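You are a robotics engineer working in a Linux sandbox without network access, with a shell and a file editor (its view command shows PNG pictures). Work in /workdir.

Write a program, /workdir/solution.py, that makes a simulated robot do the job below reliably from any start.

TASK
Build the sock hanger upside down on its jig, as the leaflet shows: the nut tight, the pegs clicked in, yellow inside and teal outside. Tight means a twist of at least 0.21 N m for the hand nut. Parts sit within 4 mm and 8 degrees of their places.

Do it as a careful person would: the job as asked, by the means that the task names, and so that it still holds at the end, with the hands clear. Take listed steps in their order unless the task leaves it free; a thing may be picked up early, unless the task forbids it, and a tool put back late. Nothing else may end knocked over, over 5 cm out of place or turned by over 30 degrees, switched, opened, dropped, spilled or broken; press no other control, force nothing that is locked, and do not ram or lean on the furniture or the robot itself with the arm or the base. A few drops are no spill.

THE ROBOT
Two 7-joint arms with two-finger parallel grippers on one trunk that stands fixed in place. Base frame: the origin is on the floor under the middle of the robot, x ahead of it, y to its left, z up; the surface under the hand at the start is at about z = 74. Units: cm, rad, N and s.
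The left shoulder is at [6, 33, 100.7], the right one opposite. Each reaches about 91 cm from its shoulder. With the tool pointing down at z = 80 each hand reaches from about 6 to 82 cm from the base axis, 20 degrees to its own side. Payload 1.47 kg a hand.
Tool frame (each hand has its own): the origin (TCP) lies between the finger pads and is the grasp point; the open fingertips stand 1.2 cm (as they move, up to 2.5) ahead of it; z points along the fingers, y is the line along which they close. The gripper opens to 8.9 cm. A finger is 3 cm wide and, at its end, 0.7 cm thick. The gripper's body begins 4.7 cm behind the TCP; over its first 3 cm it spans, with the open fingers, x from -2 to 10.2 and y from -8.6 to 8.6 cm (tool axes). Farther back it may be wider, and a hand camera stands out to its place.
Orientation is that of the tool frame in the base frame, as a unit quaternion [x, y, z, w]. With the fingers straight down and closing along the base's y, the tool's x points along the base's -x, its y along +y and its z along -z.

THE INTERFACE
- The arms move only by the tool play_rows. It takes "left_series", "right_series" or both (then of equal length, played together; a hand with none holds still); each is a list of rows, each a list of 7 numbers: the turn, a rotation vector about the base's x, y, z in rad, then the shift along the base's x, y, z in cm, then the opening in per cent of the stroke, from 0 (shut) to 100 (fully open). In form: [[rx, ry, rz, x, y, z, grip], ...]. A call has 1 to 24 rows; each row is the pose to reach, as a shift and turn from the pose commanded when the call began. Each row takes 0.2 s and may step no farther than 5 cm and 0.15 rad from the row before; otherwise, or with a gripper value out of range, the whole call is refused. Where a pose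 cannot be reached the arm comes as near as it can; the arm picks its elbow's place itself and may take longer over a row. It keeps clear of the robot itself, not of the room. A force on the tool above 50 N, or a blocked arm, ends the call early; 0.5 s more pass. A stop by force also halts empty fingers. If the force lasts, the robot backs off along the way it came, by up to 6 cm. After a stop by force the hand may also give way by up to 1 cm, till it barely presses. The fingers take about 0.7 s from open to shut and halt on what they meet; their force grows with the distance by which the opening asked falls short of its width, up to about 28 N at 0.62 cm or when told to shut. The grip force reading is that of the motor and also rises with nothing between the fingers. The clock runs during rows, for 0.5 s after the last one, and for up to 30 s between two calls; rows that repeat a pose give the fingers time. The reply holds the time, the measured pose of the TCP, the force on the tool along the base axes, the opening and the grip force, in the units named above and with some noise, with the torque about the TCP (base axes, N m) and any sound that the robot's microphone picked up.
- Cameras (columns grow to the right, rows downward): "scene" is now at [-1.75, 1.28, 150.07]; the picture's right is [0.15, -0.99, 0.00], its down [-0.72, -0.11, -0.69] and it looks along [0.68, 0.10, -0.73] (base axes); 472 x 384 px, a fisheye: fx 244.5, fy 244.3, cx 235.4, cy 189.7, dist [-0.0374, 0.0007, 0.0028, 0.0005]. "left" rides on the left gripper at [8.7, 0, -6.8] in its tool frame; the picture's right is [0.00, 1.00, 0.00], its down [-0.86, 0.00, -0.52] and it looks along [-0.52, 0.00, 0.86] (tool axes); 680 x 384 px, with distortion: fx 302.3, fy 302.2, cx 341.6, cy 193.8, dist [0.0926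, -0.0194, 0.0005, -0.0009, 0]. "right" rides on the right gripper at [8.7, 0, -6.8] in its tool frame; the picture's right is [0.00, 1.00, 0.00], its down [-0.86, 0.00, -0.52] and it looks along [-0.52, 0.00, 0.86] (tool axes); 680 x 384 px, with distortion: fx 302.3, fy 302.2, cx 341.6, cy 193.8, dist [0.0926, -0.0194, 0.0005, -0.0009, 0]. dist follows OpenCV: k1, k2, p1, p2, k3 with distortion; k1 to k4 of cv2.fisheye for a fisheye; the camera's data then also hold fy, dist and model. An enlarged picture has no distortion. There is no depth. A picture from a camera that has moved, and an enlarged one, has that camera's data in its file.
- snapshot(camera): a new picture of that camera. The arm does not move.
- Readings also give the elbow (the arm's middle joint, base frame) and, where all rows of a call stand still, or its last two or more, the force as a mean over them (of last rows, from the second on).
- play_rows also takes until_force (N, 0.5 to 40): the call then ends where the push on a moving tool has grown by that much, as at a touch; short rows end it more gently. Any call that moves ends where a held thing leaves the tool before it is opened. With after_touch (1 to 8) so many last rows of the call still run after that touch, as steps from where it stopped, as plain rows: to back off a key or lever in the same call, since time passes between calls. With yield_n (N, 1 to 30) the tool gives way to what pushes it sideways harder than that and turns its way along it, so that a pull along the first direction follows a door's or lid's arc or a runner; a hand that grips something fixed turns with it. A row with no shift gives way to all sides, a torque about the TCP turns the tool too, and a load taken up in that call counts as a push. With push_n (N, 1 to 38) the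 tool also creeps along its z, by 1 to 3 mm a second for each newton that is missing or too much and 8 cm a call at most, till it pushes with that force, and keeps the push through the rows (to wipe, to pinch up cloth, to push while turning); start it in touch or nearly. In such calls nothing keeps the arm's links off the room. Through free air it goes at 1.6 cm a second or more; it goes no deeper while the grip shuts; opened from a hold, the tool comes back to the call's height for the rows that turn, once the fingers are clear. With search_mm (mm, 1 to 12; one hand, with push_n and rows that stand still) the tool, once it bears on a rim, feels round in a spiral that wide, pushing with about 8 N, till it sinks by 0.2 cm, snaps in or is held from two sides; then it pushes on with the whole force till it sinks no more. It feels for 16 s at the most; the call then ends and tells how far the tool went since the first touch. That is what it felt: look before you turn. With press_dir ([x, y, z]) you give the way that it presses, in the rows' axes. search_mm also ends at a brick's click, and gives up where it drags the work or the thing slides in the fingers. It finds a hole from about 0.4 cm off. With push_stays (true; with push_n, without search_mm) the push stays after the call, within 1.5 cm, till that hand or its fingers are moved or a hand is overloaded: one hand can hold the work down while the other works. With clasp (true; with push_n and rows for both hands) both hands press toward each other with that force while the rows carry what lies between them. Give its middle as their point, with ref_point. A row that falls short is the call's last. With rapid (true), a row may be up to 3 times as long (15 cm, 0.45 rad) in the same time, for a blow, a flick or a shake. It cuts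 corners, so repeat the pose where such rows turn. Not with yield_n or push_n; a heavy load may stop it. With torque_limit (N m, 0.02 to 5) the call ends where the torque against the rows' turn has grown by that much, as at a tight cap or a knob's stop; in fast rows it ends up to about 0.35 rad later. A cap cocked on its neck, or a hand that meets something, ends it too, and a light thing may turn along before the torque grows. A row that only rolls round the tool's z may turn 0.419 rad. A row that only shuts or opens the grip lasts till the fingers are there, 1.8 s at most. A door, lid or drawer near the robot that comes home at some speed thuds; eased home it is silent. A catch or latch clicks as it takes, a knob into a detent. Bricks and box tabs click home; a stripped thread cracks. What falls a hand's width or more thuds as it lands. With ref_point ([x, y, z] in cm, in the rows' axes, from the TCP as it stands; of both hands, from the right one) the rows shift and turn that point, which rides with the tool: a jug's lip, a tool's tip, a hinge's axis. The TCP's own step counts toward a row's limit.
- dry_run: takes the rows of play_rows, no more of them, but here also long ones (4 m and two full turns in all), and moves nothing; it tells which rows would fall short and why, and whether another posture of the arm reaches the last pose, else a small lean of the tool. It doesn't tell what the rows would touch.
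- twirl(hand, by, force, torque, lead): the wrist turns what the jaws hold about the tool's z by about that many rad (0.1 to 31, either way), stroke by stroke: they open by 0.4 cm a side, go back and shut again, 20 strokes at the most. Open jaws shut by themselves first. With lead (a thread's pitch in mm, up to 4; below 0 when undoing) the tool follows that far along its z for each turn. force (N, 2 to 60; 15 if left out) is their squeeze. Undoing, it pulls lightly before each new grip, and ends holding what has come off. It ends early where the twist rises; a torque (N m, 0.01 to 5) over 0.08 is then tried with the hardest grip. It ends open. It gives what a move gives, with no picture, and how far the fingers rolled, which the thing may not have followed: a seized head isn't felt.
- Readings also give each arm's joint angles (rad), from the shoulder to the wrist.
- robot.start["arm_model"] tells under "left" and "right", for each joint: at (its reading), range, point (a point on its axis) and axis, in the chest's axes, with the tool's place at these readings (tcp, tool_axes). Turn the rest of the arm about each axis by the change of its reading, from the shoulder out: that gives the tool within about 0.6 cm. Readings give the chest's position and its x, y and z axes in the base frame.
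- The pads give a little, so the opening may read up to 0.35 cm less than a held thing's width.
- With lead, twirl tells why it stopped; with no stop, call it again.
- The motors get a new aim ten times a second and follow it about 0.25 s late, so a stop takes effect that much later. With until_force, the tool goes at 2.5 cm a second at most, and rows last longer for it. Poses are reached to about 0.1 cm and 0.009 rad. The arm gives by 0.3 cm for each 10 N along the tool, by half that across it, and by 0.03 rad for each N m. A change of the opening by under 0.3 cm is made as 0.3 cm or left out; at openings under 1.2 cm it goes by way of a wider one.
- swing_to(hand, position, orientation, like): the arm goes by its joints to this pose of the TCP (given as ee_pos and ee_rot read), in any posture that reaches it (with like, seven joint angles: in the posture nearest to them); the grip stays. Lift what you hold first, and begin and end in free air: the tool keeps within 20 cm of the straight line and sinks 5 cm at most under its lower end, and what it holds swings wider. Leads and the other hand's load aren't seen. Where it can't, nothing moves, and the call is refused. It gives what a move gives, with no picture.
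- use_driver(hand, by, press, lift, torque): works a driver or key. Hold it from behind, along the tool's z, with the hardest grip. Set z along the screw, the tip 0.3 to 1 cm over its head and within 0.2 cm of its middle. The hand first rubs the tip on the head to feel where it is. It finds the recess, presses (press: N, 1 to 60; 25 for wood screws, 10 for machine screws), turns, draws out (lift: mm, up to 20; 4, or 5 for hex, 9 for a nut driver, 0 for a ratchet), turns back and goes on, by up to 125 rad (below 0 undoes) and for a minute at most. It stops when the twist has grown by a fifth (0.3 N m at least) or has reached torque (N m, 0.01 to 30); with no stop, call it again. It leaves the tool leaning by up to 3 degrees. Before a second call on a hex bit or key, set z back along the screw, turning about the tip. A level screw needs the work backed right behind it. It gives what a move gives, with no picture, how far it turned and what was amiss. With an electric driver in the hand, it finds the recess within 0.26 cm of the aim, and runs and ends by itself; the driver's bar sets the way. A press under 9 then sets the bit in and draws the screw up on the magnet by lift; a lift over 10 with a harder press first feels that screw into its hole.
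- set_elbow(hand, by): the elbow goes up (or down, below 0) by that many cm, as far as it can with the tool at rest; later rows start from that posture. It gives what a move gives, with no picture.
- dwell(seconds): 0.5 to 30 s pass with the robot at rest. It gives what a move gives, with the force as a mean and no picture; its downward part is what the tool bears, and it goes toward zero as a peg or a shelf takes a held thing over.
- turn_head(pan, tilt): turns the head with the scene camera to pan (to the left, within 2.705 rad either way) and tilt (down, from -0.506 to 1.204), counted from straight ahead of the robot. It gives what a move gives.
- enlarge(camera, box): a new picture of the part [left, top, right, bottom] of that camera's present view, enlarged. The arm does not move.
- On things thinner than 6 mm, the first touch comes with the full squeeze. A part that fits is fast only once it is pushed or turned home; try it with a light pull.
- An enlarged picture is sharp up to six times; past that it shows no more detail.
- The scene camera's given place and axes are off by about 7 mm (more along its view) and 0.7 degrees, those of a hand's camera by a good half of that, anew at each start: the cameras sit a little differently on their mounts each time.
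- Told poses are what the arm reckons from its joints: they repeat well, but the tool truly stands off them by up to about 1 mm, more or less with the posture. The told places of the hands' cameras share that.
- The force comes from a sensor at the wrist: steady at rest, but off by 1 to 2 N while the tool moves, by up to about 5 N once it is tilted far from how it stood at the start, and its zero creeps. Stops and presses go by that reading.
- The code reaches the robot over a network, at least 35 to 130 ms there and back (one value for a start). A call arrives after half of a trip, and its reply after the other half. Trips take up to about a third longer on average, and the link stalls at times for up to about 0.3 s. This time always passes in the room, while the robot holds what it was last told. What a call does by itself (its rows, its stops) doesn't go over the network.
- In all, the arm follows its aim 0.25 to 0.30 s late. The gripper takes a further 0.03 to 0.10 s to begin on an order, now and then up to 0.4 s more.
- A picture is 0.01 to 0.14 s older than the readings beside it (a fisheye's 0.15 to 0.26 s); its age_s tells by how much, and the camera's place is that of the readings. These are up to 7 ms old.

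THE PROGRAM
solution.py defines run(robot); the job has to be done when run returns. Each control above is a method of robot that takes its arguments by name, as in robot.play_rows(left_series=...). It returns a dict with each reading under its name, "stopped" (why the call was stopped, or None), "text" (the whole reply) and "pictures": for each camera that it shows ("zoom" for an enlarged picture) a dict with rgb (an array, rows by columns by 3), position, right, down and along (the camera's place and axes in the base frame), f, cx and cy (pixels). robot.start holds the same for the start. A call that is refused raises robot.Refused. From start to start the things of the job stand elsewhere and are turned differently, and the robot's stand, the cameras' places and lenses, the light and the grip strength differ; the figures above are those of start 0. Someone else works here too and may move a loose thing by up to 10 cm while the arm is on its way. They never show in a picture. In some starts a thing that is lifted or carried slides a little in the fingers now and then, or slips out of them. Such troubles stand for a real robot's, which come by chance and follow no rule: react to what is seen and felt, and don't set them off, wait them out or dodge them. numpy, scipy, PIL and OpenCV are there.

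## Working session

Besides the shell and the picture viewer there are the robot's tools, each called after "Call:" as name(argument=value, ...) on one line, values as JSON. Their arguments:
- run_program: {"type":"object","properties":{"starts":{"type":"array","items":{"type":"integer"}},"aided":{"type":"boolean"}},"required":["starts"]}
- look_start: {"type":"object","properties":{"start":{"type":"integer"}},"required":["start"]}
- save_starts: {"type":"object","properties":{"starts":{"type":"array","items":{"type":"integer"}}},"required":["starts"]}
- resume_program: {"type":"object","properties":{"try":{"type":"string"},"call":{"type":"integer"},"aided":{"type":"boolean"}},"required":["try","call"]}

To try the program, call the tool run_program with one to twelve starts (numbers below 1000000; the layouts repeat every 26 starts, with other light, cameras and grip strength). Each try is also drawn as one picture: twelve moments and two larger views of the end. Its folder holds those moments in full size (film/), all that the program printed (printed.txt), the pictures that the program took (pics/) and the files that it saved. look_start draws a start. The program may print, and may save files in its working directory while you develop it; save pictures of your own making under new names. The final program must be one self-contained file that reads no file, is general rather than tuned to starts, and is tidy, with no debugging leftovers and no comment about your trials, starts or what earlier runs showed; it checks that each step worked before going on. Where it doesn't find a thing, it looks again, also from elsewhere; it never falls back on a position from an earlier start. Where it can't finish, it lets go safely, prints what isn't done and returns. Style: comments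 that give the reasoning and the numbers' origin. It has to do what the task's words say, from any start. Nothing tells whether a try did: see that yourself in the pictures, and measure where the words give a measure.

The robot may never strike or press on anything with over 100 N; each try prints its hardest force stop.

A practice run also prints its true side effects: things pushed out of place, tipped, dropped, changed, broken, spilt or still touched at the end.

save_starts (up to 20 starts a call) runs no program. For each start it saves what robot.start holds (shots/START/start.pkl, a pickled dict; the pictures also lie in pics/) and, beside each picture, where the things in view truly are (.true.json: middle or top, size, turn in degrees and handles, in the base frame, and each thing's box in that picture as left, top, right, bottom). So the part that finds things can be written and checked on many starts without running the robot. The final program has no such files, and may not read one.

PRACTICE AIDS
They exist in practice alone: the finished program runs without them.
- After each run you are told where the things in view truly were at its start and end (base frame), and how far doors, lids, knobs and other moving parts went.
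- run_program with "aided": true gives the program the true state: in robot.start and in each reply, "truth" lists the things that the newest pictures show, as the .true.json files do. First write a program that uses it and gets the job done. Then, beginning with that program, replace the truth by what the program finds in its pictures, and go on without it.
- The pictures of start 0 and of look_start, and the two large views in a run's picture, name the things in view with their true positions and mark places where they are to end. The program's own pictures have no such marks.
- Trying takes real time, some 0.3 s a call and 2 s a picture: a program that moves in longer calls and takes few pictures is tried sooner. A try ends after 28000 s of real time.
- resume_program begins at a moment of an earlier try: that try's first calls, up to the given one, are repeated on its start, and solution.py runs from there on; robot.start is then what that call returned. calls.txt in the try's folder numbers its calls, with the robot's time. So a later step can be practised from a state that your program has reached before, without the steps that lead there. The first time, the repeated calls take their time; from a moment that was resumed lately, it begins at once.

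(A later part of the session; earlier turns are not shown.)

```bash
cd /workdir; cat src/h_plan.py
```

```text
# ---------------------------------------------------------------- how to take a part and where to put it
APPROACH = 4.5                                       # from here the camera has the whole part between the open fingers
HOVER = {BAR: 3.2, DISC: 5.0, NUT: 3.6, **dict.fromkeys(PEGS.values(), 3.2)}

# Plain grasps come before awkward ones; at last those are tried whose lean and swing lie between the usual steps.
TIERS = [(2.0, 0, 0), (4.0, 0, 0), (6.0, 0, 0)] + [(np.inf, *between) for between in grid([0, -0.05, 0.05], [0, -0.05, 0.05])]

Grasp = namedtuple('Grasp', 'tool held width opening cost')       # held is the part's pose in the tool frame
Target = namedtuple('Target', 'seat pose cost')                   # seat is None for a place to rest and take it anew
Plan = namedtuple('Plan', 'hand part grasp way_out target')


def grasps(part, dearest, more_lean=0.0, more_swing=0.0):
    """The ways to take a part with the fingers closing level, up to a cost, as a Grasp of arrays.

    A leaning tool holds with the lower corner of its fingertips. Beside the jig's rim or at the end of the arm's reach
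    a part is held off the pads' middle (by side), or taken askew (by swing), so that the closing fingers turn it square.
    """
    kind, found = part.kind, []
    leans, swings = 0.15 * np.arange(-7, 8), 0.15 * (np.zeros(1) if kind in (DISC, NUT) else np.arange(-6, 7))
    ways = grid(leans + more_lean, (0, np.pi), swings + more_swing, (1.7, 1.0), [0] if kind is BAR else np.arange(-3, 4) * 0.42)
    costs = abs(ways) @ [1.5, 0, 4, 0, 1.5] + 2 * (ways[:, 2] != 0) + 1.2 * (1.7 - ways[:, 3])
    floor = carry(part.pose, kind.corners)[:, 2].min()
    for point, axis, width, bite, cost in kind.pinches:
        point, across = carry(part.pose, [point])[0], part.pose[:3, :3] @ axis
        if abs(across[2]) > 0.35:
            continue
        down = unit(across * across[2] - UP)
        frame = np.eye(4)
        frame[:3, :3] = np.column_stack([np.cross(across, down), across, down])
        # Where the pinched point lies on the 3 cm wide pad: off its middle, and in from its tip.
        bite, sine, cosine = min(bite, point[2] - floor - 0.28), np.sin(ways[:, 0]), np.cos(ways[:, 0])
        off = np.sign(sine) * np.maximum(np.minimum(3 * abs(sine), 1.0), 1.5 - (bite - 0.1 * cosine) / (abs(sine) + 1e-6)) + ways[:, 4]
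        depth = (bite - 1.5 * abs(sine) + off * sine) / cosine
        fits = (abs(off) < 1.3) & (depth > 0.08) & (cost + costs < dearest)
        if not fits.any():
            continue
        lean, flip, swing, spare, _ = ways[fits].T
        square = frame @ turns(flip[:, None] * UP) @ turns(lean[:, None] * Y) @ shifts(
            np.column_stack([off[fits], 0 * lean, depth[fits] - tip_ahead(width)]))
        found.append(Grasp(shift(*point) @ turns(swing[:, None] * UP) @ square, inverse(shift(*point) @ square) @ part.pose,
                           np.full(len(lean), width), width / np.cos(swing) + 2.4 * abs(np.tan(swing)) + spare, cost + costs[fits]))
    return Grasp(*map(np.concatenate, zip(*found))) if found else None


def seats(bench, kind, shoulder):
    """The free seats. Round parts go on at any spin, and pegs best with their levers along the bar, as in the leaflet.

    Those far from the shoulder are filled first, while there is still a choice among the parts.
    """
    targets = []
    for k in range(NEEDED[kind]):
        for spin in ([0] if kind is BAR else np.arange(12) * np.pi / 6) if k not in bench.filled[kind] else ():
            pose = bench.seat(kind, k) @ turn(z=spin)
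            far = max(0, np.linalg.norm((carry(pose, [kind.middle])[0] - shoulder)[:2]) - 64)
            targets.append(Target(k, pose, 5.0 * (kind in PEGS.values() and abs(np.sin(spin)) > 0.1) - 0.2 * far))
    return targets


def free_places(bench, kind, poses, cost, gap):
    """Targets at those poses that the part can come down on with this gap to everything but what it is to rest on."""
    solids, rises = bench.solids(), np.arange(gap + 1, 9)[:, None, None] * UP
    return [Target(None, pose, cost) for pose in poses if clearance(carry(pose, kind.skin) + rises, solids).min() > gap]


def rests(bench, kind):
    """The rack's empty holes for a peg; for the other parts, places on the jig's plate between the bars, which both hands reach."""
    if kind in PEGS.values():
        holes = [hole for hole, _ in rack_slots() if all(distance(hole, taken) > 1 for taken, _ in bench.slots)]
        return free_places(bench, kind, [bench.rack @ hole @ turn(z=spin) for hole in holes for spin in np.arange(12) * np.pi / 6], 6.0, 1.0)
    poses = []
    for angle in heading(bench.hub) + (np.arange(6) + 0.5) * np.pi / 3:
        point = carry(bench.jig @ turn(z=angle), [(12.3 if kind is BAR else 11.3, 0, 0)])[0]
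        if all(np.linalg.norm(part.middle - point) > 5 for part in bench.loose):
            poses += [kind.resting(point, turn(z=angle + spin), JIG_TOP) for spin in np.arange(0, 2 * np.pi, np.pi if kind is BAR else np.pi / 3)]
    return [Target(None, pose, 6.0) for pose in poses]


def clearings(bench, kind, pose):
    """Free places on the table on both sides of the jig, for a part to lie there on the side that is undermost in this pose."""
    lie = max(kind.lies, key=lambda lie: lie[2, :3] @ pose[2, :3])
    poses = [kind.resting(bench.jig[:2, 3] + offset, turn(z=spin) @ lie, TABLE)
             for offset in grid([-8, -2, 4, 10], [-38, -32, -26, 26, 32, 38]) for spin in np.arange(8) * np.pi / 4]
    solids = bench.solids()
    return [Target(None, pose, 9.0) for pose in poses if clearance(carry(pose, kind.skin) + 4 * UP, solids).min() > 4]


def hold_cost(kind, held):
    """How ill each hold suits the part's seat."""
    tool = inverse(held)
    if kind is BAR:
        # Held far from its hole, a bar turns in the fingers when it meets the pin. The camera sees most from the hole's side.
        tips = carry(tool, [(0, 0, tip_ahead(BAR_WIDTH))])[..., 0, 0]
        return np.where(tips > 9, np.inf, 0.8 * (tool[..., 0, 0] > 0))
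    if kind is NUT:
        # The wrist turns it about the tool's axis.
        return np.where((tool[..., 2, 2] > -np.cos(0.07)) | (np.linalg.norm(held[..., :2, 3], axis=-1) > 0.4), np.inf, 0)
    return np.zeros(held.shape[:-2])


def reach_cost(slack):
    """The arm follows to within 0.1 cm of full stretch, but grows soft in the last half cm."""
    return np.where(slack > 0.12, 0.3 * np.maximum(0, 4 - slack) + 8 * np.maximum(0, 0.7 - slack), np.inf)


def put_costs(hand, kind, tools, helds, targets):
    """What it costs to bring each hold from its tool pose to each target; infinite where the arm does not reach."""
    ends = np.array([target.pose for target in targets]) @ inverse(helds)[:, None]
    slack = np.minimum(hand.slack(ends), hand.slack(shift(z=HOVER[kind] + 3) @ ends))
    costs = np.array([target.cost for target in targets]) + reach_cost(slack - 0.3) + hand.effort(tools[:, None], ends)
    costs += np.where([target.seat is not None for target in targets], hold_cost(kind, helds)[:, None], 0)
    return np.where(ends[..., 2, 2] < -0.42, costs, np.inf)


def can_put(hand, held, width, target, solids, least=0.0):
    """Whether the hand has room to come down on the target and to open there."""
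    return hand.room(shifts(np.array([0, 1.5, 3, 5, 8])[:, None] * UP) @ target.pose @ inverse(held), width + 1.2, solids).min() > least


def way_out(hand, part, grasp, solids):
    """The poses by which hand and part get to where they can rise freely, as from under the jig's rim; None if there are none."""
    if hand.room(grasp.tool @ shifts(np.linspace(-APPROACH, 0, 4)[:, None] * UP), grasp.opening, solids).min() < 0:
        return None
    load = carry(grasp.tool @ grasp.held, part.kind.skin)
    racked = part.kind in PEGS.values() and part.upright
    first = UP * (PEG_PLUG + 0.25 if racked else 0.3)
    gap = clearance(load + first, solids).min()
    if gap < 0.1 and np.linalg.norm(turn_between(grasp.tool @ grasp.held, part.pose)) > 0.01:
        return None                                  # the closing fingers would turn it against something
    backs = [-far * grasp.tool[:3, 2] for far in (3, 6, 9)]
    for aside in [UP, 2.5 * UP] + backs + [far * ray + rise * UP for far in (1.5, 3, 5, 8, 11) for rise in (1.5, 3.5) for ray in spokes(12)]:
        offsets = first + np.vstack([line(0 * UP, aside), aside + line(UP, 8 * UP)])
        gaps, path = clearance(load + offsets[:, None], solids).min(1), shifts(offsets) @ grasp.tool
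        if gaps.min() > min(gap - 0.02, 0.35) and gaps[-9:].min() > 0.6 and hand.slack(path).min() > 0:
            room = hand.room(path, grasp.width, solids)
            tight = np.flatnonzero(room[-8:] < 0.3)
            if room.min() > 0:
                return [path[0], path[-9], *path[-8:][tight[-1:]]]
    return None


def hidden_share(eyes, points, solids):
    """For each eye, the share of the points that the solids hide from it."""
    return (clearance(np.linspace(points + 0.5 * UP, eyes[..., None, :], 25)[1:], solids).min(0) < 0.1).mean(-1)


def nearest_shoulder(hands, parts):
    return min((hand.shoulder for hand in hands), key=lambda shoulder: sum(np.linalg.norm(part.middle - shoulder) for part in parts))


def plan_transfer(bench, hands, parts, targets, tier, shunned=()):
    """The cheapest way to take one of the parts to one of the targets, or None.

    Reach is weighed for all ways at once; room takes longer and is checked in the order of cost.
    Tool poses near the shunned ones have failed before.
    """
    ways = []
    for part in parts if targets else ():
        grasp = grasps(part, *tier)
        for hand in hands if grasp else ():
            slack = np.min([hand.slack(tool) for tool in (grasp.tool, grasp.tool @ shift(z=-APPROACH), shift(z=8) @ grasp.tool)], 0)
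            cost = grasp.cost + reach_cost(slack) + hand.effort(hand.pose, grasp.tool) + 0.6 * hand.parked
            for pose in shunned:
                cost = cost + 2 * np.exp(-((grasp.tool - pose)[:, :3] ** 2 * [4, 4, 4, 0.1]).sum((1, 2)))
            reached = np.flatnonzero(cost < tier[0] + 3)
            costs = cost[reached, None] + put_costs(hand, part.kind, grasp.tool[reached], grasp.held[reached], targets)
            ways += [(row.min(), hand, part, Grasp(*(field[k] for field in grasp)), row) for k, row in zip(reached, costs)]
    best, solids = (np.inf, None), {part: bench.solids(but=part) for part in parts}
    for least, hand, part, grasp, row in sorted(ways, key=lambda way: way[0]):
        if least >= best[0]:
            break
        out = way_out(hand, part, grasp, solids[part])
        if out and hidden_share((grasp.tool @ shift(z=-APPROACH) @ hand.mount)[:3, 3], carry(part.pose, part.kind.face), solids[part]) > 0.5:
            row = row + 3                            # the last look would not show the part
        for index in np.argsort(row) if out else ():
            if row[index] < best[0] and can_put(hand, grasp.held, grasp.width, targets[index], solids[part]):
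                best = row[index], Plan(hand, part, grasp, out, targets[index])
    return best[1]


def useful_rests(bench, hands, kind):
    """The resting places from which the part can go on to a seat with a plain grasp."""
    goals = seats(bench, kind, bench.jig[:3, 3])
    return [rest for rest in rests(bench, kind) if plan_transfer(bench, hands, [Part(kind, rest.pose)], goals, TIERS[0])]


def plan_next(bench, hands, parts, shunned):
    """For each tier of grasps the direct way comes before the one by a resting place; any free place is the last resort."""
    kind = parts[0].kind
    goals = seats(bench, kind, nearest_shoulder(hands, parts))
    stops = functools.lru_cache(maxsize=None)(lambda: useful_rests(bench, hands, kind))
    for tier in TIERS:
        plan = plan_transfer(bench, hands, parts, goals, tier, shunned) or plan_transfer(bench, hands, parts, stops(), tier, shunned)
        for part in parts if tier[0] == np.inf else ():
            plan = plan or plan_transfer(bench, hands, [part], clearings(bench, kind, part.pose), tier, shunned)
        if plan:
            return plan
    return None


def plan_put(bench, hand, kind, held, targets):
    """The best target for what the hand holds as it does now, or None; the fingers' gap may be used up for that."""
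    costs = put_costs(hand, kind, hand.pose[None], held[None], targets)[0] if targets else []
    solids = bench.solids()
    return next((targets[k] for k in np.argsort(costs) if np.isfinite(costs[k]) and can_put(hand, held, hand.span, targets[k], solids, -0.22)), None)


def vantage(bench, hands, points, far):
    """A hand and a tool pose from which its camera sees most of the points past the jig and the leaflet, from this far."""
    tilt, bearing, roll = grid([0.1, 0.35, 0.6, 0.85], np.arange(12) * np.pi / 6, np.arange(12) * np.pi / 6).T
    # The fingers hide the lower third of the picture, so the camera aims 0.15 rad under the points.
    cameras = (shift(*points.mean(0)) @ turns(bearing[:, None] * UP) @ turns(tilt[:, None] * Y) @ turns(roll[:, None] * UP)
               @ shift(z=far) @ turn(x=np.pi - 0.15))
    hidden = hidden_share(cameras[:, :3, 3], points, bench.furniture())
    ways = []
    for hand in hands:
        tools = cameras @ inverse(hand.mount)
        costs = 5 * hidden + tilt + (1 + tools[:, 2, 2]) * 3 + 2 * hand.effort(hand.pose, tools) + 0.3 * hand.parked
        ways += [(cost, hand, tool) for cost, tool, slack in zip(costs, tools, hand.slack(tools)) if slack > 2 and tool[2, 2] < -0.65]
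    solids = bench.solids()
    for _, hand, tool in sorted(ways, key=lambda way: way[0]):
        if hand.room(tool[None], STROKE, solids)[0] > 2.5:
            return hand, tool
    return None, None
```

```bash
cd /workdir; sed -n 1,290p src/i_job.py
```

```text
# ---------------------------------------------------------------- the job
TIGHT, TIGHT_ENOUGH = 0.29, 0.25                     # N m; 0.21 is asked for, and the reading scatters by about 0.02
THREAD_PITCH, NUT_RUN = 0.2, 37.7                    # the nut runs down 1.2 cm of thread, six turns
CLICK_LIMIT = 46                                     # N; push fits take up to 45, and at 50 the arm stops and backs off
# Where to look for parts, from the jig's middle: on both sides, behind it, before it, and farther out.
LOOKOUTS = [(3, 28), (3, -28), (20, 0), (-17, 0), (21, 27), (21, -27), (-10, 44), (-10, -44), (12, 48), (12, -48), (36, 34), (36, -34), (0, 0)]
LOOKOUTS += [tuple(far * ray[:2]) for far, count in ((19, 8), (9, 3), (36, 10)) for ray in spokes(count) if far * ray[0] > -22]      # once more, from elsewhere


class Job:
    def __init__(self, robot):
        self.robot = robot
        self.hands = [Hand(robot, 'right'), Hand(robot, 'left')]
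        self.bench = None
        self.shunned = []                            # tool poses at which a grasp has failed

    def other(self, hand):
        return next(other for other in self.hands if other is not hand)

    # ---- getting about
    def park(self, hand, solids=()):
        """Takes a hand out to its own side, above everything, clear of the other hand and of the head's view."""
        if not hand.parked:
            spin = np.clip(hand.standing()[5], 1.2, 5.0)
            hand.travel(hand.pose_at([33, hand.sign * 1.0, 105, 0, 0, spin]), [*(self.bench.solids() if self.bench else []), *solids])
            hand.parked = True
            if abs(hand.joints[2]) > 0.7:
                hand.unwind()

    def go(self, hand, pose):
        self.park(self.other(hand))
        if hand.wound_up and not hand.kind:
            self.park(hand)
        hand.parked = False
        hand.travel(pose, self.bench.solids())

    def reaches(self, hand, pose):
        """Goes to a pose for which others could stand in, and tells whether that worked."""
        try:
            self.go(hand, pose)
        except Trouble as trouble:
            print('No picture from there:', trouble)
            return False
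        return True

    def look_at(self, points, far=34):
        """A picture of these points, with what it shows taken in; None if no hand gets there."""
        hand, pose = vantage(self.bench, self.hands, points, far)
        if hand is None:
            return None
        hand.opening = 3.0
        if not self.reaches(hand, pose):
            return None
        view = hand.look()
        self.bench.scan(view)
        return view

    def look_round(self, point):
        return self.look_at(np.r_[point[:2], TABLE] + np.vstack([radius * spokes(8) for radius in (3, 7, 11)]))

    def search(self, found):
        """Follows the traces of what is missing, and looks at one stretch of the table after another, till found() holds."""
        bench, visited = self.bench, []
        lookouts = [bench.jig[:2, 3] + offset for offset in LOOKOUTS]
        while not found() and lookouts:
            point = bench.traces.pop()[:2] if bench.traces else lookouts.pop(0)
            if all(np.linalg.norm(point - other) > 3 for other in visited):
                visited.append(point)
                self.look_round(point)
        return bool(found())

    def inspect(self):
        """Looks over the hanger from above, and closer where that leaves a doubt; frees the seats that plainly have no part."""
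        bench = self.bench
        doubts = [(kind, k) for kind in (PEGS.values() if bench.filled[DISC] else [BAR]) for k in sorted(bench.filled[kind])]
        points, far = carry(bench.jig, 14 * spokes(12)), 40
        for _ in range(5):
            view = self.look_at(points, far)
            if view:
                bench.follow_hub(view)
                doubts = [doubt for doubt in doubts if not bench.confirm(view, *doubt)]
            print(' inspect', view is not None, [(kind.name, k) for kind, k in doubts], round(np.degrees(heading(bench.hub)), 1), np.degrees(bench.swing).round(1))  # DEBUG
            if not doubts:
                return
            doubts = doubts[1:] + doubts[:1]
            points, far = carry(bench.seat(*doubts[0]), doubts[0][0].face), 26

    # ---- the first look
    def survey(self):
        for hand in self.hands:
            self.park(hand)
        self.bench = bench = Bench(*self.spot_jig())
        views = []
        for hand in self.hands:
            views += [self.measure_jig(hand), self.look_round(bench.jig[:2, 3] + [3, 28 * hand.sign])]
        leaflet, shares = fit([view.behind([carry(bench.jig, barrel(JIG_RADIUS + 0.5, -JIG_THICK, 0, 48))]) for view in views if view],
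                              leaflet_edges, bench.leaflet, [1.0, 1.0, 0, 0, 0, 0.04], (2.0, 0.8, 0.3))
        print('leaflet', (inverse(bench.leaflet) @ leaflet)[:2, 3].round(2), leaflet[:2, 3].round(1), round(np.degrees(heading(leaflet)), 1), shares.round(2))  # DEBUG
        if shares.max() > 0.5:
            bench.leaflet = leaflet
        if not self.search(lambda: not bench.rack_lost):
            raise Trouble('the rack of pegs is nowhere to be seen')

    def spot_jig(self):
        """The hub and the leaflet as the head's camera sees them, with the head turned elsewhere if need be."""
        for aim in (None, (0.0, 0.8), (0.45, 0.8), (-0.45, 0.8), (0.0, 1.05), (0.0, 0.6)):
            if aim:
                self.robot.turn_head(pan=aim[0], tilt=aim[1])
            view = View(self.robot.snapshot(camera='scene')['pictures']['scene'])
            centre = spot_hub(view)
            leaflet = None if centre is None else spot_leaflet(view, centre)
            if leaflet is not None:
                return centre, leaflet
        raise Trouble('the jig and the leaflet are nowhere to be seen')

    def measure_jig(self, hand):
        """Looks down on the hub, with the bright plate behind the fingers: for this hand's camera, the jig's place and the pins."""
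        bench = self.bench
        reach, bearing, z = hand.coordinates(bench.jig)[:3]
        hand.opening = STROKE
        for spin in sorted((1.0, 2.0, 3.1, 4.2, 5.2), key=lambda spin: abs(spin - hand.standing()[5])):
            poses = [hand.pose_at([reach, bearing, z, lean * np.sin(bearing), -lean * np.cos(bearing), spin]) @ shift(z=-back)
                     for lean in (0, 0.15, 0.3, 0.45, 0.6) for back in (11, 15)]
            free = [pose for pose in poses if hand.slack(pose) > 1 and hand.room(pose[None], STROKE, bench.solids())[0] > 3]
            view = hand.calibrate() if free and self.reaches(hand, free[0]) else None
            if view is None:
                continue
            jig, shares = fit([view], rims, bench.jig, [2, 2, 0.15, 0, 0, 0], (2.0, 0.8, 0.3, 0.12))
            print('jig', hand.side, jig[:3, 3].round(2), shares.round(2))  # DEBUG
            if shares.min() > 0.4:
                hand.correct_height(view, jig[2, 3] - JIG_TOP)
                centre = np.r_[jig[:2, 3], JIG_TOP]
                bench.leaflet = shift(*centre - bench.jig[:3, 3]) @ bench.leaflet        # the head's camera errs alike for both
                bench.jig = shift(*centre)
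                bench.hub = bench.jig @ turn(z=hub_heading(view, centre))
                print('heading', round(np.degrees(heading(bench.hub)), 1), (inverse(CAMERA_MOUNT) @ hand.mount)[:3, 3].round(2))  # DEBUG
                return view
        raise Trouble(f'the {hand.side} hand gets no clear view of the hub')

    # ---- taking a part
    def plan(self, kind):
        """Parts on the jig go first, since they are in the way; a closer look may show room where a far one shows none."""
        bench = self.bench
        for _ in range(2):
            if not self.search(lambda: bench.supply(kind)):
                raise DeadEnd(f'no {kind.name} is to be seen')
            for parts in ([part for part in bench.supply(kind) if part.middle[2] > JIG_TOP], bench.supply(kind)):
                plan = parts and plan_next(bench, self.hands, parts, self.shunned)
                if plan:
                    return plan
            self.look_at(carry(bench.supply(kind)[0].pose, kind.face), 22)
        raise DeadEnd(f'no {kind.name} can be reached')

    def approach(self, kind):
        """Brings a hand to just before a part and gives the plan; the last look is from there, since a part may be moved."""
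        bench, looked = self.bench, None
        for looks in itertools.count():
            plan = self.plan(kind)
            hand, ready = plan.hand, plan.grasp.tool @ shift(z=-APPROACH)
            if hand is looked and near(hand.pose, ready, 1.6, 0.2) and not hand.parked:
                return plan
            hand.opening = plan.grasp.opening
            self.go(hand, ready)
            if looks == 5:
                return plan                          # the views disagree, so the fingers have to tell
            bench.scan(hand.look())
            looked = hand
            if all(np.linalg.norm(other.middle - plan.part.middle) > 2 for other in bench.supply(kind)):
                bench.traces.append(plan.part.middle)

    def pick(self, kind):
        """Takes a part of this kind; gives the hand, and where the part is to go."""
        bench, plan = self.bench, self.approach(kind)
        hand, part, grasp = plan[:3]
        ready = grasp.tool @ shift(z=-APPROACH)
        print('pick', kind.name, hand.side, part.middle.round(2), round(np.degrees(heading(part.pose)), 1), 'lean %.2f open %.1f cost %.1f' % (np.arccos(-grasp.tool[2, 2].clip(-1, 1)), grasp.opening, grasp.cost), 'seat', plan.target.seat, 't', hand.reply['t'])  # DEBUG
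        self.shunned.append(grasp.tool)
        if abs(hand.opening - grasp.opening) > 0.05 or not near(hand.pose, ready, 0.25, 0.03):
            hand.opening = grasp.opening
            hand.move(ready, step=1.0)
        fault = self.seize(hand, plan)
        if fault:
            if hand.holds(grasp.width):
                hand.feel(grasp.tool, 5)
            hand.take_up(None)
            hand.grip(grasp.opening)
            hand.move(ready, rest=1)
            bench.scan(hand.look())
            bench.traces.append(part.middle)
            raise Trouble(f'the {kind.name} was not taken: {fault}')
        self.shunned.pop()
        bench.take(part)
        return hand, plan.target

    @staticmethod
    def seize(hand, plan):
        """Goes down on the part, closes the fingers and draws it out; gives what went wrong, if anything."""
        grasp = plan.grasp
        if hand.feel(grasp.tool, 6):
            if distance(hand.pose, grasp.tool) > 0.35:
                return 'the fingers met something on their way'
            hand.move(shift(z=0.2) @ hand.pose)      # a fingertip has grazed the table
        hand.grip(0)
        if not hand.holds(grasp.width):
            return f'the fingers closed to {hand.width:.1f} cm'
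        hand.take_up(plan.part.kind, grasp.held, grasp.width)
        for pose in plan.way_out:
            if hand.move(pose, step=0.6, until_force=8):
                return 'it is caught' if hand.holds(grasp.width) else 'it slipped out of the fingers'
        return None

    # ---- putting it on
    def put(self, hand, target):
        """Brings what the hand holds over its place, aims by the camera, and sets it there."""
        bench, kind = self.bench, hand.kind
        for _ in range(5):
            if target is None:
                raise Trouble(f'there is no place for the {kind.name} as it lies in the fingers')
            if not near(hand.pose, shift(z=HOVER[kind]) @ target.pose @ inverse(hand.held), 2.5, 0.25):
                self.go(hand, shift(z=HOVER[kind] + 3) @ target.pose @ inverse(hand.held))
            stopped = hand.move(shift(z=HOVER[kind]) @ target.pose @ inverse(hand.held), step=0.75, rest=1, until_force=8)
            if not hand.holds(hand.span):
                raise Trouble(f'the {kind.name} slipped out of the fingers')
            if stopped:
                raise Trouble(f'the {kind.name} met something over its place')
            view = hand.look()
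            self.measure_hold(hand, view)
            view = view.behind(kind.at(view.tool @ hand.held))
            if target.seat is not None:
                spin = inverse(bench.seat(kind, target.seat)) @ target.pose
                hand.correct_height(view, bench.follow_hub(view))
                target = target._replace(pose=bench.seat(kind, target.seat) @ spin)
            if plan_put(bench, hand, kind, hand.held, [target]) is None:
                target = plan_put(bench, hand, kind, hand.held, seats(bench, kind, hand.shoulder) + useful_rests(bench, self.hands, kind))
                continue
            place = self.aim_at_socket(view, kind, target) if kind in PEGS.values() and target.seat is not None else target.pose
            goal = place @ inverse(hand.held)
            print(' aim', (shift(z=HOVER[kind]) @ goal - hand.pose)[:3, 3].round(2), turn_between(hand.pose, goal).round(3), 'hub', bench.hub[:2, 3].round(2), round(np.degrees(heading(bench.hub)), 1), 'sag %.2f' % hand.sag)  # DEBUG
            if not near(hand.pose, shift(z=HOVER[kind]) @ goal, 1.0, 0.1):
                continue
            if self.set_down(hand, goal, target):
                return target
            hand.move(shift(z=HOVER[kind]) @ goal, step=0.6)
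        raise Trouble(f'the {kind.name} does not go on')

    def measure_hold(self, hand, view):
        """How the part lies in the fingers: the pads fix it sideways, but it may slide and turn between them.

        Only a bar is long enough to show a millimetre of depth or a degree of tilt, so for the other parts
        those are taken to be as they were picked, unless they have plainly changed.
        """
        kind, pads, spans = hand.kind, view.tool @ shift(z=tip_ahead(hand.width) - 0.6), (0.6, 0.25, 0.1)
        expected = view.tool @ hand.held
        pose, shares = fit([view], kind.edges, expected, [0.4, 0.03, 0.25, 0.015, 0.08, 0.015], spans, pads)
        change = inverse(pads) @ pose @ inverse(expected) @ pads
        print(' hold', change[:3, 3].round(2), turn_between(np.eye(4), change).round(3), shares.round(2), looks_like(view, kind, pose), hand.width)  # DEBUG
        if kind is not BAR and abs(change[2, 3]) < 0.2 and abs(change[0, 2]) < 0.05:
            pose, shares = fit([view], kind.edges, expected, [0.3, 0.03, 0.04, 0.01, 0.01, 0.01], spans, pads)
            change = inverse(pads) @ pose @ inverse(expected) @ pads  # DEBUG
            print(' hold2', change[:3, 3].round(2), turn_between(np.eye(4), change).round(3), shares.round(2))  # DEBUG
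        if shares[0] > 0.4:
            hand.take_up(kind, inverse(view.tool) @ pose, hand.span)

    def aim_at_socket(self, view, kind, target):
        """The peg's place by the socket's own ring and its bar's edges; a bar has a degree of play between the ribs."""
        bar, ring = self.bench.seat(BAR, target.seat), RINGS[kind.tint]
        view = view.behind(self.bench.hanger_pieces(DISC, NUT, *PEGS.values()))

        def edges(view, pose):
            outline = BAR.outline(view, pose)
            return [ring, outline.only(abs(outline.points[:, 0] - SOCKET[kind.tint]) < 3)]

        pose, shares = fit([view], edges, bar, [0.2, 0.3, 0, 0, 0, 0.01], (0.4, 0.2, 0.1), bar @ shift(SOCKET[kind.tint]))
        print(' socket', (inverse(target.pose) @ pose @ inverse(bar) @ target.pose)[:3, 3].round(2), shares.round(2))  # DEBUG
        if shares.max() < 0.4 and view.shows(carry(bar, ring.points)).mean() > 0.5:
            raise Trouble('the socket is not where it should be')
        return pose @ inverse(bar) @ target.pose if shares.max() > 0.4 else target.pose

    def set_down(self, hand, goal, target):
        """Lowers the held part till the tool is at the goal; tells whether it got there."""
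        kind, seated = hand.kind, target.seat is not None
        # How far over its place the part can first touch: a bar the pin's top, the disc and the nut the stud's, a peg the hole's rim.
        free = {BAR: PIN_HEIGHT * seated, DISC: (STUD_HEIGHT - BAR_HEIGHT) * seated,
                NUT: (STUD_HEIGHT - BAR_HEIGHT - DISC_HEIGHT) * seated}.get(kind, PEG_PLUG * (target.pose[2, 2] > 0.9))
        hand.move(shift(z=max(free, 0.7) + 0.5) @ goal, step=1.0)
        zero, hand.clicked = hand.force, False
        hand.feel(shift(z=-0.15 if free else -0.6) @ goal, 3, step=0.25)
```

```bash
cd /workdir; sed -n 291,540p src/i_job.py; cat rec.py; cat mock.py; cat my/st.py; cat my/col.py; cat my/x2.py; cat res.sh
```

```text
        def above():
            return hand.pose[2, 3] - goal[2, 3]

        print(' down %.2f' % above(), hand.force, hand.reply.get('heard'))  # DEBUG
        if not hand.holds(hand.span) or above() > max(free, 0.7) + 0.4:
            return False
        if seated and kind in PEGS.values():
            return self.click_in(hand, goal, zero)
        if seated and kind is NUT:
            return above() < free - 0.2              # it sinks 0.4 cm over the stud's tip before the thread takes it
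        if above() > 0.25 and free:
            hand.play([hand.pose] * 2, push_n=6, search_mm=4, press_dir=[0, 0, -1])
            print(' search %.2f' % above(), hand.reply.get(f'the {hand.side} tool went since the first touch'), (hand.reply['stopped'] or '')[28:90])  # DEBUG
        return (above() < 0.25 or not free) and hand.holds(hand.span)

    def click_in(self, hand, goal, zero):
        """Presses a peg that touches its socket home; if it does not click, it is left free of the socket.

        Under a firm push the plug sinks 0.2 to 0.4 cm before the catch holds it up, and on the socket's rim it does not
        sink at all; only a plug that has entered gets the full push.
        """
        aside = np.zeros(2)

        def above():
            return hand.pose[2, 3] - goal[2, 3]

        entered = max(above() - 0.12, 0.47)

        def push_to(force):
            """Arm and pads give by 0.3 to 0.5 cm for 10 N and creep sideways; each step aims anew, and yields to a side load."""
            clicked = hand.clicked
            for _ in range(10):
                load = hand.force - zero
                if abs(force - load[2]) < 2.5 or hand.clicked != clicked or above() < -1.2 and force > load[2]:
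                    break
                aside[:] = np.clip(aside + 0.012 * load[:2], -0.25, 0.25)
                depth = np.clip((0.05 if force < 30 else 0.032) * (force - load[2]), -1.0, 0.7 if load[2] < 5 else 0.45)
                hand.play([shift(*aside, above() - depth * part) @ goal for part in (0.5, 1, 1, 1)])
                print('  push %.2f' % above(), (hand.force - zero).round(1), (hand.pose - goal)[:2, 3].round(2), hand.reply.get('heard') or '', hand.reply['stopped'] or '')  # DEBUG

        for searched in (False, True):
            if searched:
                hand.play([hand.pose] * 2, push_n=10, search_mm=3, press_dir=[0, 0, -1])
                print(' search %.2f' % above(), hand.force, hand.reply.get(f'the {hand.side} tool went since the first touch'), (hand.reply['stopped'] or '')[28:90])  # DEBUG
                aside[:] = (hand.pose - goal)[:2, 3] / 2
            for force in (19, CLICK_LIMIT):
                if not hand.clicked and (force < CLICK_LIMIT or above() < entered):
                    push_to(force)
            push_to(3)
            if hand.clicked:
                return True
        # A plug that sticks in the socket would lift the whole hanger out of the jig, so the way up is felt.
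        push_to(0)
        if hand.feel(shift(*aside, PEG_PLUG + 0.7) @ goal, 2, step=0.25):
            hand.feel(shift(*aside, 0) @ goal, 3, step=0.25)
            self.release(hand)
            raise DeadEnd('a peg sticks in its socket without a click')
        return False

    def release(self, hand):
        if not hand.opening:
            hand.grip(hand.span + 1.2)
        hand.take_up(None)
        hand.move(shift(z=6) @ hand.pose, step=1.5, rest=1)

    def place(self, hand, target):
        """Puts what the hand holds on its seat, or on a resting place, and checks that it is there."""
        bench, kind = self.bench, hand.kind
        target = self.put(hand, target)
        if kind is NUT and target.seat is not None:
            self.screw_on(hand)
        self.release(hand)
        view = hand.look()
        if target.seat is None:
            bench.lay(Part(kind, target.pose))
            bench.traces.append(target.pose[:3, 3])
            bench.scan(view)
            return
        bench.filled[kind].add(target.seat)
        hand.correct_height(view, bench.follow_hub(view))
        print(' after', looks_like(view, kind, bench.seat(kind, target.seat)), bench.hub[:2, 3].round(2), round(np.degrees(heading(bench.hub)), 1), 'sag %.2f' % hand.sag, 'swing', np.degrees(bench.swing).round(1))  # DEBUG
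        if not looks_like(view, kind, bench.seat(kind, target.seat)):
            view = self.look_at(carry(bench.seat(kind, target.seat), kind.face), 26)
            if view:
                bench.follow_hub(view)
                bench.confirm(view, kind, target.seat)
        if target.seat not in bench.filled[kind]:
            raise Trouble(f'the {kind.name} did not stay on')

    def tidy(self):
        """After a trouble: lays down a part that is still held, to be taken anew, and notes where one was lost."""
        bench = self.bench
        for hand in self.hands:
            for _ in range(3):
                if hand.kind and hand.holds(hand.span):
                    with contextlib.suppress(Trouble):
                        hand.feel(shift(z=3) @ hand.pose, 5)
                        targets = rests(bench, hand.kind) + clearings(bench, hand.kind, hand.pose @ hand.held)
                        self.place(hand, plan_put(bench, hand, hand.kind, hand.held, targets))
            if hand.kind:
                bench.traces.append((hand.pose @ hand.held)[:3, 3])
                with contextlib.suppress(Trouble):
                    if hand.holds(hand.span):        # no place would do, so it goes down on whatever is beneath
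                        hand.feel(shift(z=TABLE - hand.pose[2, 3]) @ hand.pose, 3)
                        self.release(hand)
                hand.take_up(None)

    # ---- the nut
    def steady(self, hand):
        """The hub would spin with the nut, so this hand holds the end of a bar, leaning out of the turning hand's way."""
        bench, centre = self.bench, self.bench.jig[:3, 3]
        turning = [Drum(centre, 12, JIG_TOP + 10.3, JIG_TOP + 45), Drum(centre, 7.5, JIG_TOP + 3.3, JIG_TOP + 10.3)]
        ways = []
        for bar in bench.fitted(BAR):
            grasp = grasps(bar, 2.6)
            slack = np.minimum(hand.slack(grasp.tool), hand.slack(grasp.tool @ shift(z=-APPROACH)))
            side = unit(bar.middle - centre) @ unit(hand.shoulder - self.other(hand).shoulder)
            ways += [(grasp.cost[k] - 2 * side, bar, grasp.tool[k]) for k in np.flatnonzero((slack > 2) & (abs(grasp.opening - 2.9) < 0.01))]
        for _, bar, tool in sorted(ways, key=lambda way: way[0]):
            path = tool @ shifts(np.linspace(-APPROACH, 0, 3)[:, None] * UP)
            if hand.room(path, 2.9, bench.solids(but=bar)).min() > 0 and hand.room(path, 2.9, turning).min() > 0.5:
                hand.opening, hand.parked = 2.9, False
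                hand.travel(path[0], bench.solids() + turning)
                blocked = hand.feel(tool, 5)
                if not blocked:
                    hand.grip(0)
                if blocked or not hand.holds(BAR_WIDTH):
                    hand.grip(2.9)
                    hand.move(path[0])
                    raise Trouble('the hanger could not be held')
                return path[0], turning
        raise Trouble('no bar can be held')

    def screw_on(self, hand):
        """Screws the nut tight while the other hand holds the hanger."""
        other = self.other(hand)
        back, turning = self.steady(other)
        try:
            self.tighten(hand)
        finally:
            other.grip(2.9)
            other.move(back)
            self.park(other, turning)

    def tighten(self, hand):
        """Runs the nut down stroke by stroke, following the thread, and tightens it by the wrist's torque reading."""
        axis = shift(*(hand.pose @ hand.held)[:2, 3], hand.pose[2, 3])
        first, last = 5.4, 0.9                       # the spins between which the last joint turns freely

        def roll(to, step, lead, **options):
            """Rolls the tool to a spin, going down by lead for each turn; gives how far it turned."""
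            start = hand.posture(hand.pose)[1]
            angles = np.linspace(0, start - to, int(np.ceil(abs(start - to) / step)) + 1)[1:]
            hand.play([hand.pose @ shift(z=lead * angle / (2 * np.pi)) @ turn(z=angle) for angle in angles], **options)
            angle = start - hand.posture(hand.pose)[1]
            axis[2, 3] -= lead * angle / (2 * np.pi)
            return angle

        def regrip(spin):
            """Takes the nut anew at this spin, upright over the stud; gives the torque's zero."""
            hand.grip(NUT_WIDTH + 1.0)
            roll(spin, 0.39, 0)
            hand.move(axis @ turn(z=heading(hand.pose @ FINGERS_DOWN)) @ FINGERS_DOWN)
            zero = hand.twist
            hand.grip(0)
            if not hand.holds(NUT_WIDTH - 0.1):
                raise Trouble('the nut is not on the stud')
            return zero

        def twist_to(torque):
            """The seated nut takes about 1.5 N m for each rad, but the pads may roll over a lobe before they bite again.

            Gives the highest twist; gives up if the nut turns on without that rise.
            """
            zero, peak = regrip(first), 0.0
            for step in range(40):
                hand.play([hand.pose @ turn(z=np.clip((torque + 0.02 - peak) / 1.5, 0.035, 0.08))] * 3)
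                peak = max(peak, hand.twist - zero)
                print(' twist', hand.twist - zero, zero, round(hand.posture(hand.pose)[1], 3), hand.reply.get('heard'))  # DEBUG
                if peak >= torque or step > 4 and peak < 0.06:
                    break
            return peak

        turned = 0.0
        for _ in range(20):
            # A stop takes effect 0.3 s late, so the last turns are slow.
            regrip(first)
            turned += roll(last, 0.39 if turned < NUT_RUN - 11 else 0.14, THREAD_PITCH, torque_limit=0.08)
            print(' stroke %.1f z %.2f' % (turned, hand.pose[2, 3]), hand.force, hand.reply[hand.side + '_ft_torque'], hand.width, round(hand.joints[6], 2), (hand.reply['stopped'] or '')[28:70])  # DEBUG
            seated = turned > NUT_RUN - 8
            twist = twist_to(TIGHT if seated else 0.15) if hand.reply['stopped'] else 0.0
            if seated and twist >= TIGHT_ENOUGH:
                hand.grip(NUT_WIDTH + 1.2)
                return
            if not seated and twist >= 0.15:
                break
        # It binds before it is down, or never comes down: it goes off again, to be set on anew.
        turned = min(turned, NUT_RUN) + 2 * np.pi
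        while turned > 0:
            regrip(last)
            turned += min(roll(first, 0.39, THREAD_PITCH * (turned > 2 * np.pi)), -1.0)
        if hand.feel(shift(z=HOVER[NUT]) @ hand.pose, 2):
            self.release(hand)
            raise DeadEnd('the nut is stuck on the stud')
        raise Trouble('the nut did not run down the thread')

    # ---- the whole
    def assemble(self):
        """Fits part after part in the leaflet's order; a part may go by a resting place, and a few tries may fail."""
        bench, troubles = self.bench, 0
        for _ in range(3 * sum(NEEDED.values())):
            kind = next((kind for kind in NEEDED if bench.lacking(kind)), None)
            if kind is None:
                return
            try:
                self.place(*self.pick(kind))
                if not bench.lacking(kind) and NEEDED[kind] > 1:
                    self.inspect()
            except Trouble as trouble:
                troubles += 1
                if isinstance(trouble, DeadEnd) or troubles > 12:
                    raise
                print('Trouble:', trouble)
                self.tidy()
                self.inspect()
                self.search(lambda: len(bench.supply(kind)) >= bench.lacking(kind))
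        raise DeadEnd('it took too many tries')

    def build(self):
        try:
            self.survey()
            self.assemble()
            print('The sock hanger is built.')
        except Exception as trouble:                 # whatever it is, the hands still have to let go and draw back
            print(__import__('traceback').format_exc()[-900:])  # DEBUG
            self.tidy()
            lacking = {kind.name: self.bench.lacking(kind) if self.bench else count for kind, count in NEEDED.items()}
            print(f'Not finished: {trouble}. Still to be fitted:', ', '.join(f'{count} x {name}' for name, count in lacking.items() if count))
        for hand in self.hands:
            with contextlib.suppress(Trouble):
                self.park(hand)


def run(robot):
    Job(robot).build()


import pickle as _pk, traceback as _tb, time as _tm
_KINDS={k.name:k for k in NEEDED}
class Rec:
    def __init__(s,robot):
        s._r=robot; s.start=robot.start; s.Refused=robot.Refused; s.log=[('start',{},robot.start)]; s.states={}; s.base=0
        if '_STATE' in globals():
            st=_pk.loads(_STATE); s.base=st['call']; s.start=dict(s.dwell(seconds=0.5)); s.start['arm_model']=st['arm_model']
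    def __getattr__(s,name):
        f=getattr(s._r,name)
        def g(**k):
            r=f(**k); s.log.append((name,k,r)); return r
        return g
def _dump(job):
    b=job.bench; R=job.robot; call=len(R.log)-1+R.base
    R.states[call]=_pk.dumps(dict(call=call,arm_model=R.start['arm_model'],hands=[(h.mount,h.sag,h.parked,h.opening) for h in job.hands],
        bench={k:v for k,v in b.__dict__.items() if k not in('loose','filled')},loose=[(p.kind.name,p.pose,p.range) for p in b.loose],filled={k.name:v for k,v in b.filled.items()}))
    return call
def _load(job):
    st=_pk.loads(_STATE); b=job.bench=Bench(np.zeros(3),np.eye(4)); b.__dict__.update(st['bench'])
    b.loose=[Part(_KINDS[n],p,r) for n,p,r in st['loose']]; b.filled={_KINDS[n]:v for n,v in st['filled'].items()}
    for h,(h.mount,h.sag,h.parked,h.opening) in zip(job.hands,st['hands']): h.note(h.reply)
_transfer=Job.pick
def _tr(self,kind):
    print('@',_dump(self),kind.name,'cpu %.0f'%_tm.process_time()); return _transfer(self,kind)
Job.pick=_tr
if '_STATE' in globals(): Job.survey=_load
import builtins as _bi
_dbg=open('dbg.txt','w')
def print(*a):
    t=' '.join(map(str,a)); _dbg.write(t+'\n'); _dbg.flush()
    if t.startswith(('Trouble','No pic','Not fin','The sock','!')): _bi.print(t[:200])
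_run=run
def run(robot):
    robot=Rec(robot)
    try: _run(robot)
    except Exception: print('!',_tb.format_exc()[-1500:])
    finally:
        _pk.dump(robot.log,open('log.pkl','wb')); _pk.dump(robot.states,open('states.pkl','wb'))
from dev import *
import types,time,sys
lay=pickle.load(open('my/lay.pkl','rb')); sc=pickle.load(open('my/scene.pkl','rb'))
def bench_of(s,hd=0.3):
    st=pickle.load(open(f'shots/{s}/start.pkl','rb')); rb=types.SimpleNamespace(start=st)
    hub,lf=sc[s]; hub=np.r_[hub[:2]-[.3,0],JIG_TOP]; B=Bench(hub,lf); B.hub=B.hub@turn(z=hd); B.slots=[]; pegs=[]
    for t in lay[s][1]:
        c=np.array(t['centre']); p=shift(*c)@turn(z=np.radians(t['yaw']))
        if 'arm' in t['name']: B.loose.append(Part(BAR,p@shift(-6.2,0,.7)))
        elif 'disc' in t['name']: B.loose.append(Part(DISC,p@shift(z=.8)))
        elif 'nut' in t['name']: B.loose.append(Part(NUT,p@shift(z=.7)))
        elif 'peg' in t['name']: pegs.append((p@shift(z=-3.6),t['name'].split()[0]))
    best=None
    for f in (0,np.pi):
        for sl,n in rack_slots():
            if n!=pegs[0][1]: continue
            R=pegs[0][0]@turn(z=f)@inverse(sl)
            e=sum(min(distance(R@q,p) for q,m in rack_slots() if m==k) for p,k in pegs)
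            if best is None or e<best[0]: best=e,R
    B.rack=best[1]; B.rack[2,3]=PEG_IN_RACK; B.slots=rack_slots(); B.rack_lost=False
    return [Hand(rb,'left'),Hand(rb,'right')],B
if __name__=='__main__':
  for s in map(int,sys.argv[1:]):
    hands,B=bench_of(s,0.3+s); o=[]; t0=time.time()
    for kind in NEEDED:
        while B.lacking(kind) and B.supply(kind):
            t=time.time()
            P=plan_next(B,hands,B.supply(kind),())
            if P is None: o.append(f'!!{kind.name}x{len(B.supply(kind))}'); break
            B.take(P.part); g=P.grasp; P.hand.pose=shift(z=6)@P.target.pose@inverse(g.held)
            for h in hands: h.parked=h is not P.hand
            lean=np.arccos(min(1,-g.tool[2,2])); sw=np.linalg.norm(turn_between(g.tool@g.held,P.part.pose)); aside=np.linalg.norm((P.way_out[1]-g.tool)[:2,3])
            x=inverse(g.held)@[0,0,2.5,1]
            o.append(kind.name[0]+P.hand.side[0].upper()+(f'l{lean:.2f}' if lean>.01 else '')+(f's{sw:.1f}' if sw>.01 else '')+(f'a{aside:.0f}' if aside>.01 else '')+('X' if abs(g.held[1,1])<.5 and 'peg' in kind.name else '')+('>rest' if P.target.seat is None else '*' if 'peg' in kind.name and abs(np.sin(heading(P.target.pose)-heading(B.hub)-P.target.seat*np.pi/3))>.1 else '')+(f'({time.time()-t:.0f}s)' if time.time()-t>3 else ''))
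            if P.target.seat is None: B.loose.append(Part(kind,P.target.pose))
            else: B.filled[kind].add(P.target.seat)
    print(s,' '.join(o),'%.0fs'%(time.time()-t0),flush=True)
import sys,os; sys.path.insert(0,"/workdir"); os.chdir("/workdir")
from dev import *
import types
KINDS={k.name:k for k in NEEDED}
def state(run,call):
    L=pickle.load(open(f'runs/{run}/log.pkl','rb')); S=pickle.load(open(f'runs/{run}/states.pkl','rb')); st=pickle.loads(S[call])
    r=[x[2] for x in L[:call+1] if 'left_ee_pos' in x[2]][-1]
    rb=types.SimpleNamespace(start=dict(L[0][2],**{k:v for k,v in r.items() if k!='pictures'}))
    hands=[Hand(rb,'right'),Hand(rb,'left')]
    for h,(h.mount,h.sag,h.parked,h.opening) in zip(hands,st['hands']): h.note(h.reply)
    b=Bench(np.zeros(3),np.eye(4)); b.__dict__.update(st['bench'])
    b.loose=[Part(KINDS[n],p,r) for n,p,r in st['loose']]; b.filled={KINDS[n]:v for n,v in st['filled'].items()}
    b.rack_lost=st['bench'].get('rack_lost',False)
    return L,hands,b
import sys,glob; sys.path.insert(0,'/workdir')
from dev import *
def parts_of(T):
    P=[]
    for t in T:
        p=shift(*t['centre'])@turn(z=np.radians(t['yaw']))
        if t.get('tilt',0)>3: continue
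        if 'arm' in t['name']: P.append(Part(BAR,p@shift(-6.2,0,.7)))
        elif 'disc' in t['name']: P.append(Part(DISC,p@shift(z=.8)))
        elif 'nut' in t['name']: P.append(Part(NUT,p@shift(z=.7)))
        elif 'swivel' in t['name']: P.append(Part(PEGS[t['name'].split()[0]],p@shift(z=-3.6)))
    return P
def mounts_of(L):
    """by the calibration pictures in the log"""
    m={}; last=L[0][2]
    for n,k,r in L:
        if 'left_ee_pos' in r: last=r
        if n=='snapshot' and k['camera']!='scene' and k['camera'] not in m and last[k['camera']+'_grip_width']>8.7:
            class R:
                start=dict(L[0][2],**{x:y for x,y in last.items() if x!='pictures'})
                def snapshot(s,camera): return r
            h=Hand(R(),k['camera'])
            if h.calibrate(): m[k['camera']]=h.mount
    return m
def each_view(run,only=None):
    L=pickle.load(open(run+'/log.pkl','rb')); m=mounts_of(L); last=L[0][2]
    for i,(n,k,r) in enumerate(L):
        if 'left_ee_pos' in r: last=r
        if n=='snapshot' and k['camera'] in m and (only is None or i in only):
            s=k['camera']; yield i,s,View(r['pictures'][s],pose_of(last,s),m[s],last[s+'_grip_width']),r.get('truth',[])
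if __name__=='__main__':
    D={}
    for run in sorted(glob.glob('runs/023*'))+['runs/019_start1','runs/019_start3']:
        S=pickle.load(open(run+'/states.pkl','rb')); jig=pickle.loads(list(S.values())[0])['bench']['jig'] if S else None
        for i,s,v,T in each_view(run):
            P=parts_of(T)
            def put(name,pts,vv):
                ok=vv.shows(pts)
                if ok.sum()>=4: D.setdefault(name,[]).append((run[5:],i,np.array([v.read(c,pts[ok]) for c in v.logs]).T))
            for p in P:
                if np.linalg.norm(p.middle-v.eye)>45 or p.kind is BAR: continue
                if sum(q.kind in PEGS.values() for q in P)>=8 and p.kind in PEGS.values(): continue
                hid=[x for q in P if q is not p and (q.kind in PEGS.values() or q.kind is NUT) for x in q.pieces()]
                if jig is not None and p.middle[2]<81: hid.append(carry(jig,barrel(JIG_RADIUS,-JIG_THICK,0,48)))
                put(p.kind.tint,carry(p.pose,p.kind.face),v.behind(hid))
            if jig is not None and len(P)<8:
                put('wood',carry(jig,np.vstack([r*spokes(24) for r in (6,9,12,14.5)])),v.behind([x for q in P if q.middle[2]>81 for x in q.pieces()],5))
    pickle.dump(D,open('my/col.pkl','wb'))
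    for k,v in D.items(): print(k,len(v))

def truth(job,hand,name,near_to):
    r=job.robot.snapshot(camera=hand.side); T=[t for t in r['truth'] if name in t['name']]
    t=min(T,key=lambda t:np.linalg.norm(np.subtract(t['centre'],near_to))); return np.array(t['centre']),t['yaw'],t.get('tilt',0)
def drag(job,hand,name,c,top,way,lean,spin_across,force):
    """tip on the top at c; lean so that the hand stands toward way"""
    ang=np.arctan2(way[1],way[0]); best=None
    for f in (0,np.pi):
        R=turn(*np.cross(UP,way)*lean)@turn(z=ang+f+spin_across*np.pi/2)@FINGERS_DOWN
        tool=shift(c[0],c[1],top+0.3+1.0*np.sin(lean))@R@shift(z=-tip_ahead(0))
        s=hand.slack(tool)
        if best is None or s>best[0]: best=s,tool
    tool=best[1]; hand.opening=0
    job.go(hand,shift(z=4)@tool); hand.feel(shift(z=-2)@tool,2,step=0.4); z=hand.pose[2,3]
    hand.move(shift(*way*4)@hand.pose,step=0.5,push_n=force,press_dir=[0,0,-1]); F=hand.force; dz=hand.pose[2,3]-z; st=hand.reply['stopped']
    hand.move(shift(z=8)@hand.pose,rest=1)
    c2,yaw,tilt=truth(job,hand,name,c)
    print('! drag',name,'lean',lean,'across',spin_across,'F',force,'way',way[:2].round(1),'moved',(c2-c).round(1),yaw,tilt,F,'dz %.2f'%dz,(st or '')[:40]); return c2
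def assemble(self):
    b=self.bench; L=self.hands[1]; R=self.hands[0]
    bar=max([p for p in b.supply(BAR) if p.middle[0]<60],key=lambda p:np.linalg.norm(p.middle-b.jig[:3,3])); b.take(bar)
    self.look_round(bar.middle); c=truth(self,L,'arm',bar.middle)[0]; ax,ac=bar.pose[:3,0],bar.pose[:3,1]
    for way,lean,sa,F in ((ax,0,0,2),(-ax,0,1,2),(ac,0,0,2),(-ac,0.5,0,2),(ax,0.5,1,3)):
        try: c=drag(self,L,'arm',c,75.4,way,lean,sa,F)
        except Trouble as t: print('!',t)
    hand,_=self.pick(PEGS['yellow'])
    spot=max([b.jig[:2,3]+o for o in grid([-6,0,6,12],[-24,-32,-40,-48])],key=lambda p:min(clearance(np.r_[p,TABLE+6][None]+7*spokes(8),b.solids()).min(),4)-0.01*np.linalg.norm(p-[55,-35]))
    self.go(hand,shift(*spot,86)@shift(*-hand.pose[:3,3])@hand.pose); hand.grip(4); hand.take_up(None); hand.move(shift(z=8)@hand.pose,rest=2)
    c,yaw,tilt=truth(self,hand,'yellow',np.r_[spot,74]); print('! peg',spot,c,yaw,tilt)
    for way,lean,sa,F in ((X,0,0,2),(-X,0,1,2),(Y,0.5,0,2),(-Y,0.5,1,3)):
        try: c=drag(self,hand,'yellow',c,75.2,way,lean,sa,F)
        except Trouble as t: print('!',t)
Job.assemble=assemble
#!/bin/bash
# usage: res.sh RUNDIR CALL  -> dev build that resumes there
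cd /workdir; python3 -c "
import pickle,sys
print('\n_STATE='+repr(pickle.load(open('runs/$1/states.pkl','rb'))[$2]))" > my/state.py && shift 2 && ./build.sh my/state.py "$@" rec.py
```

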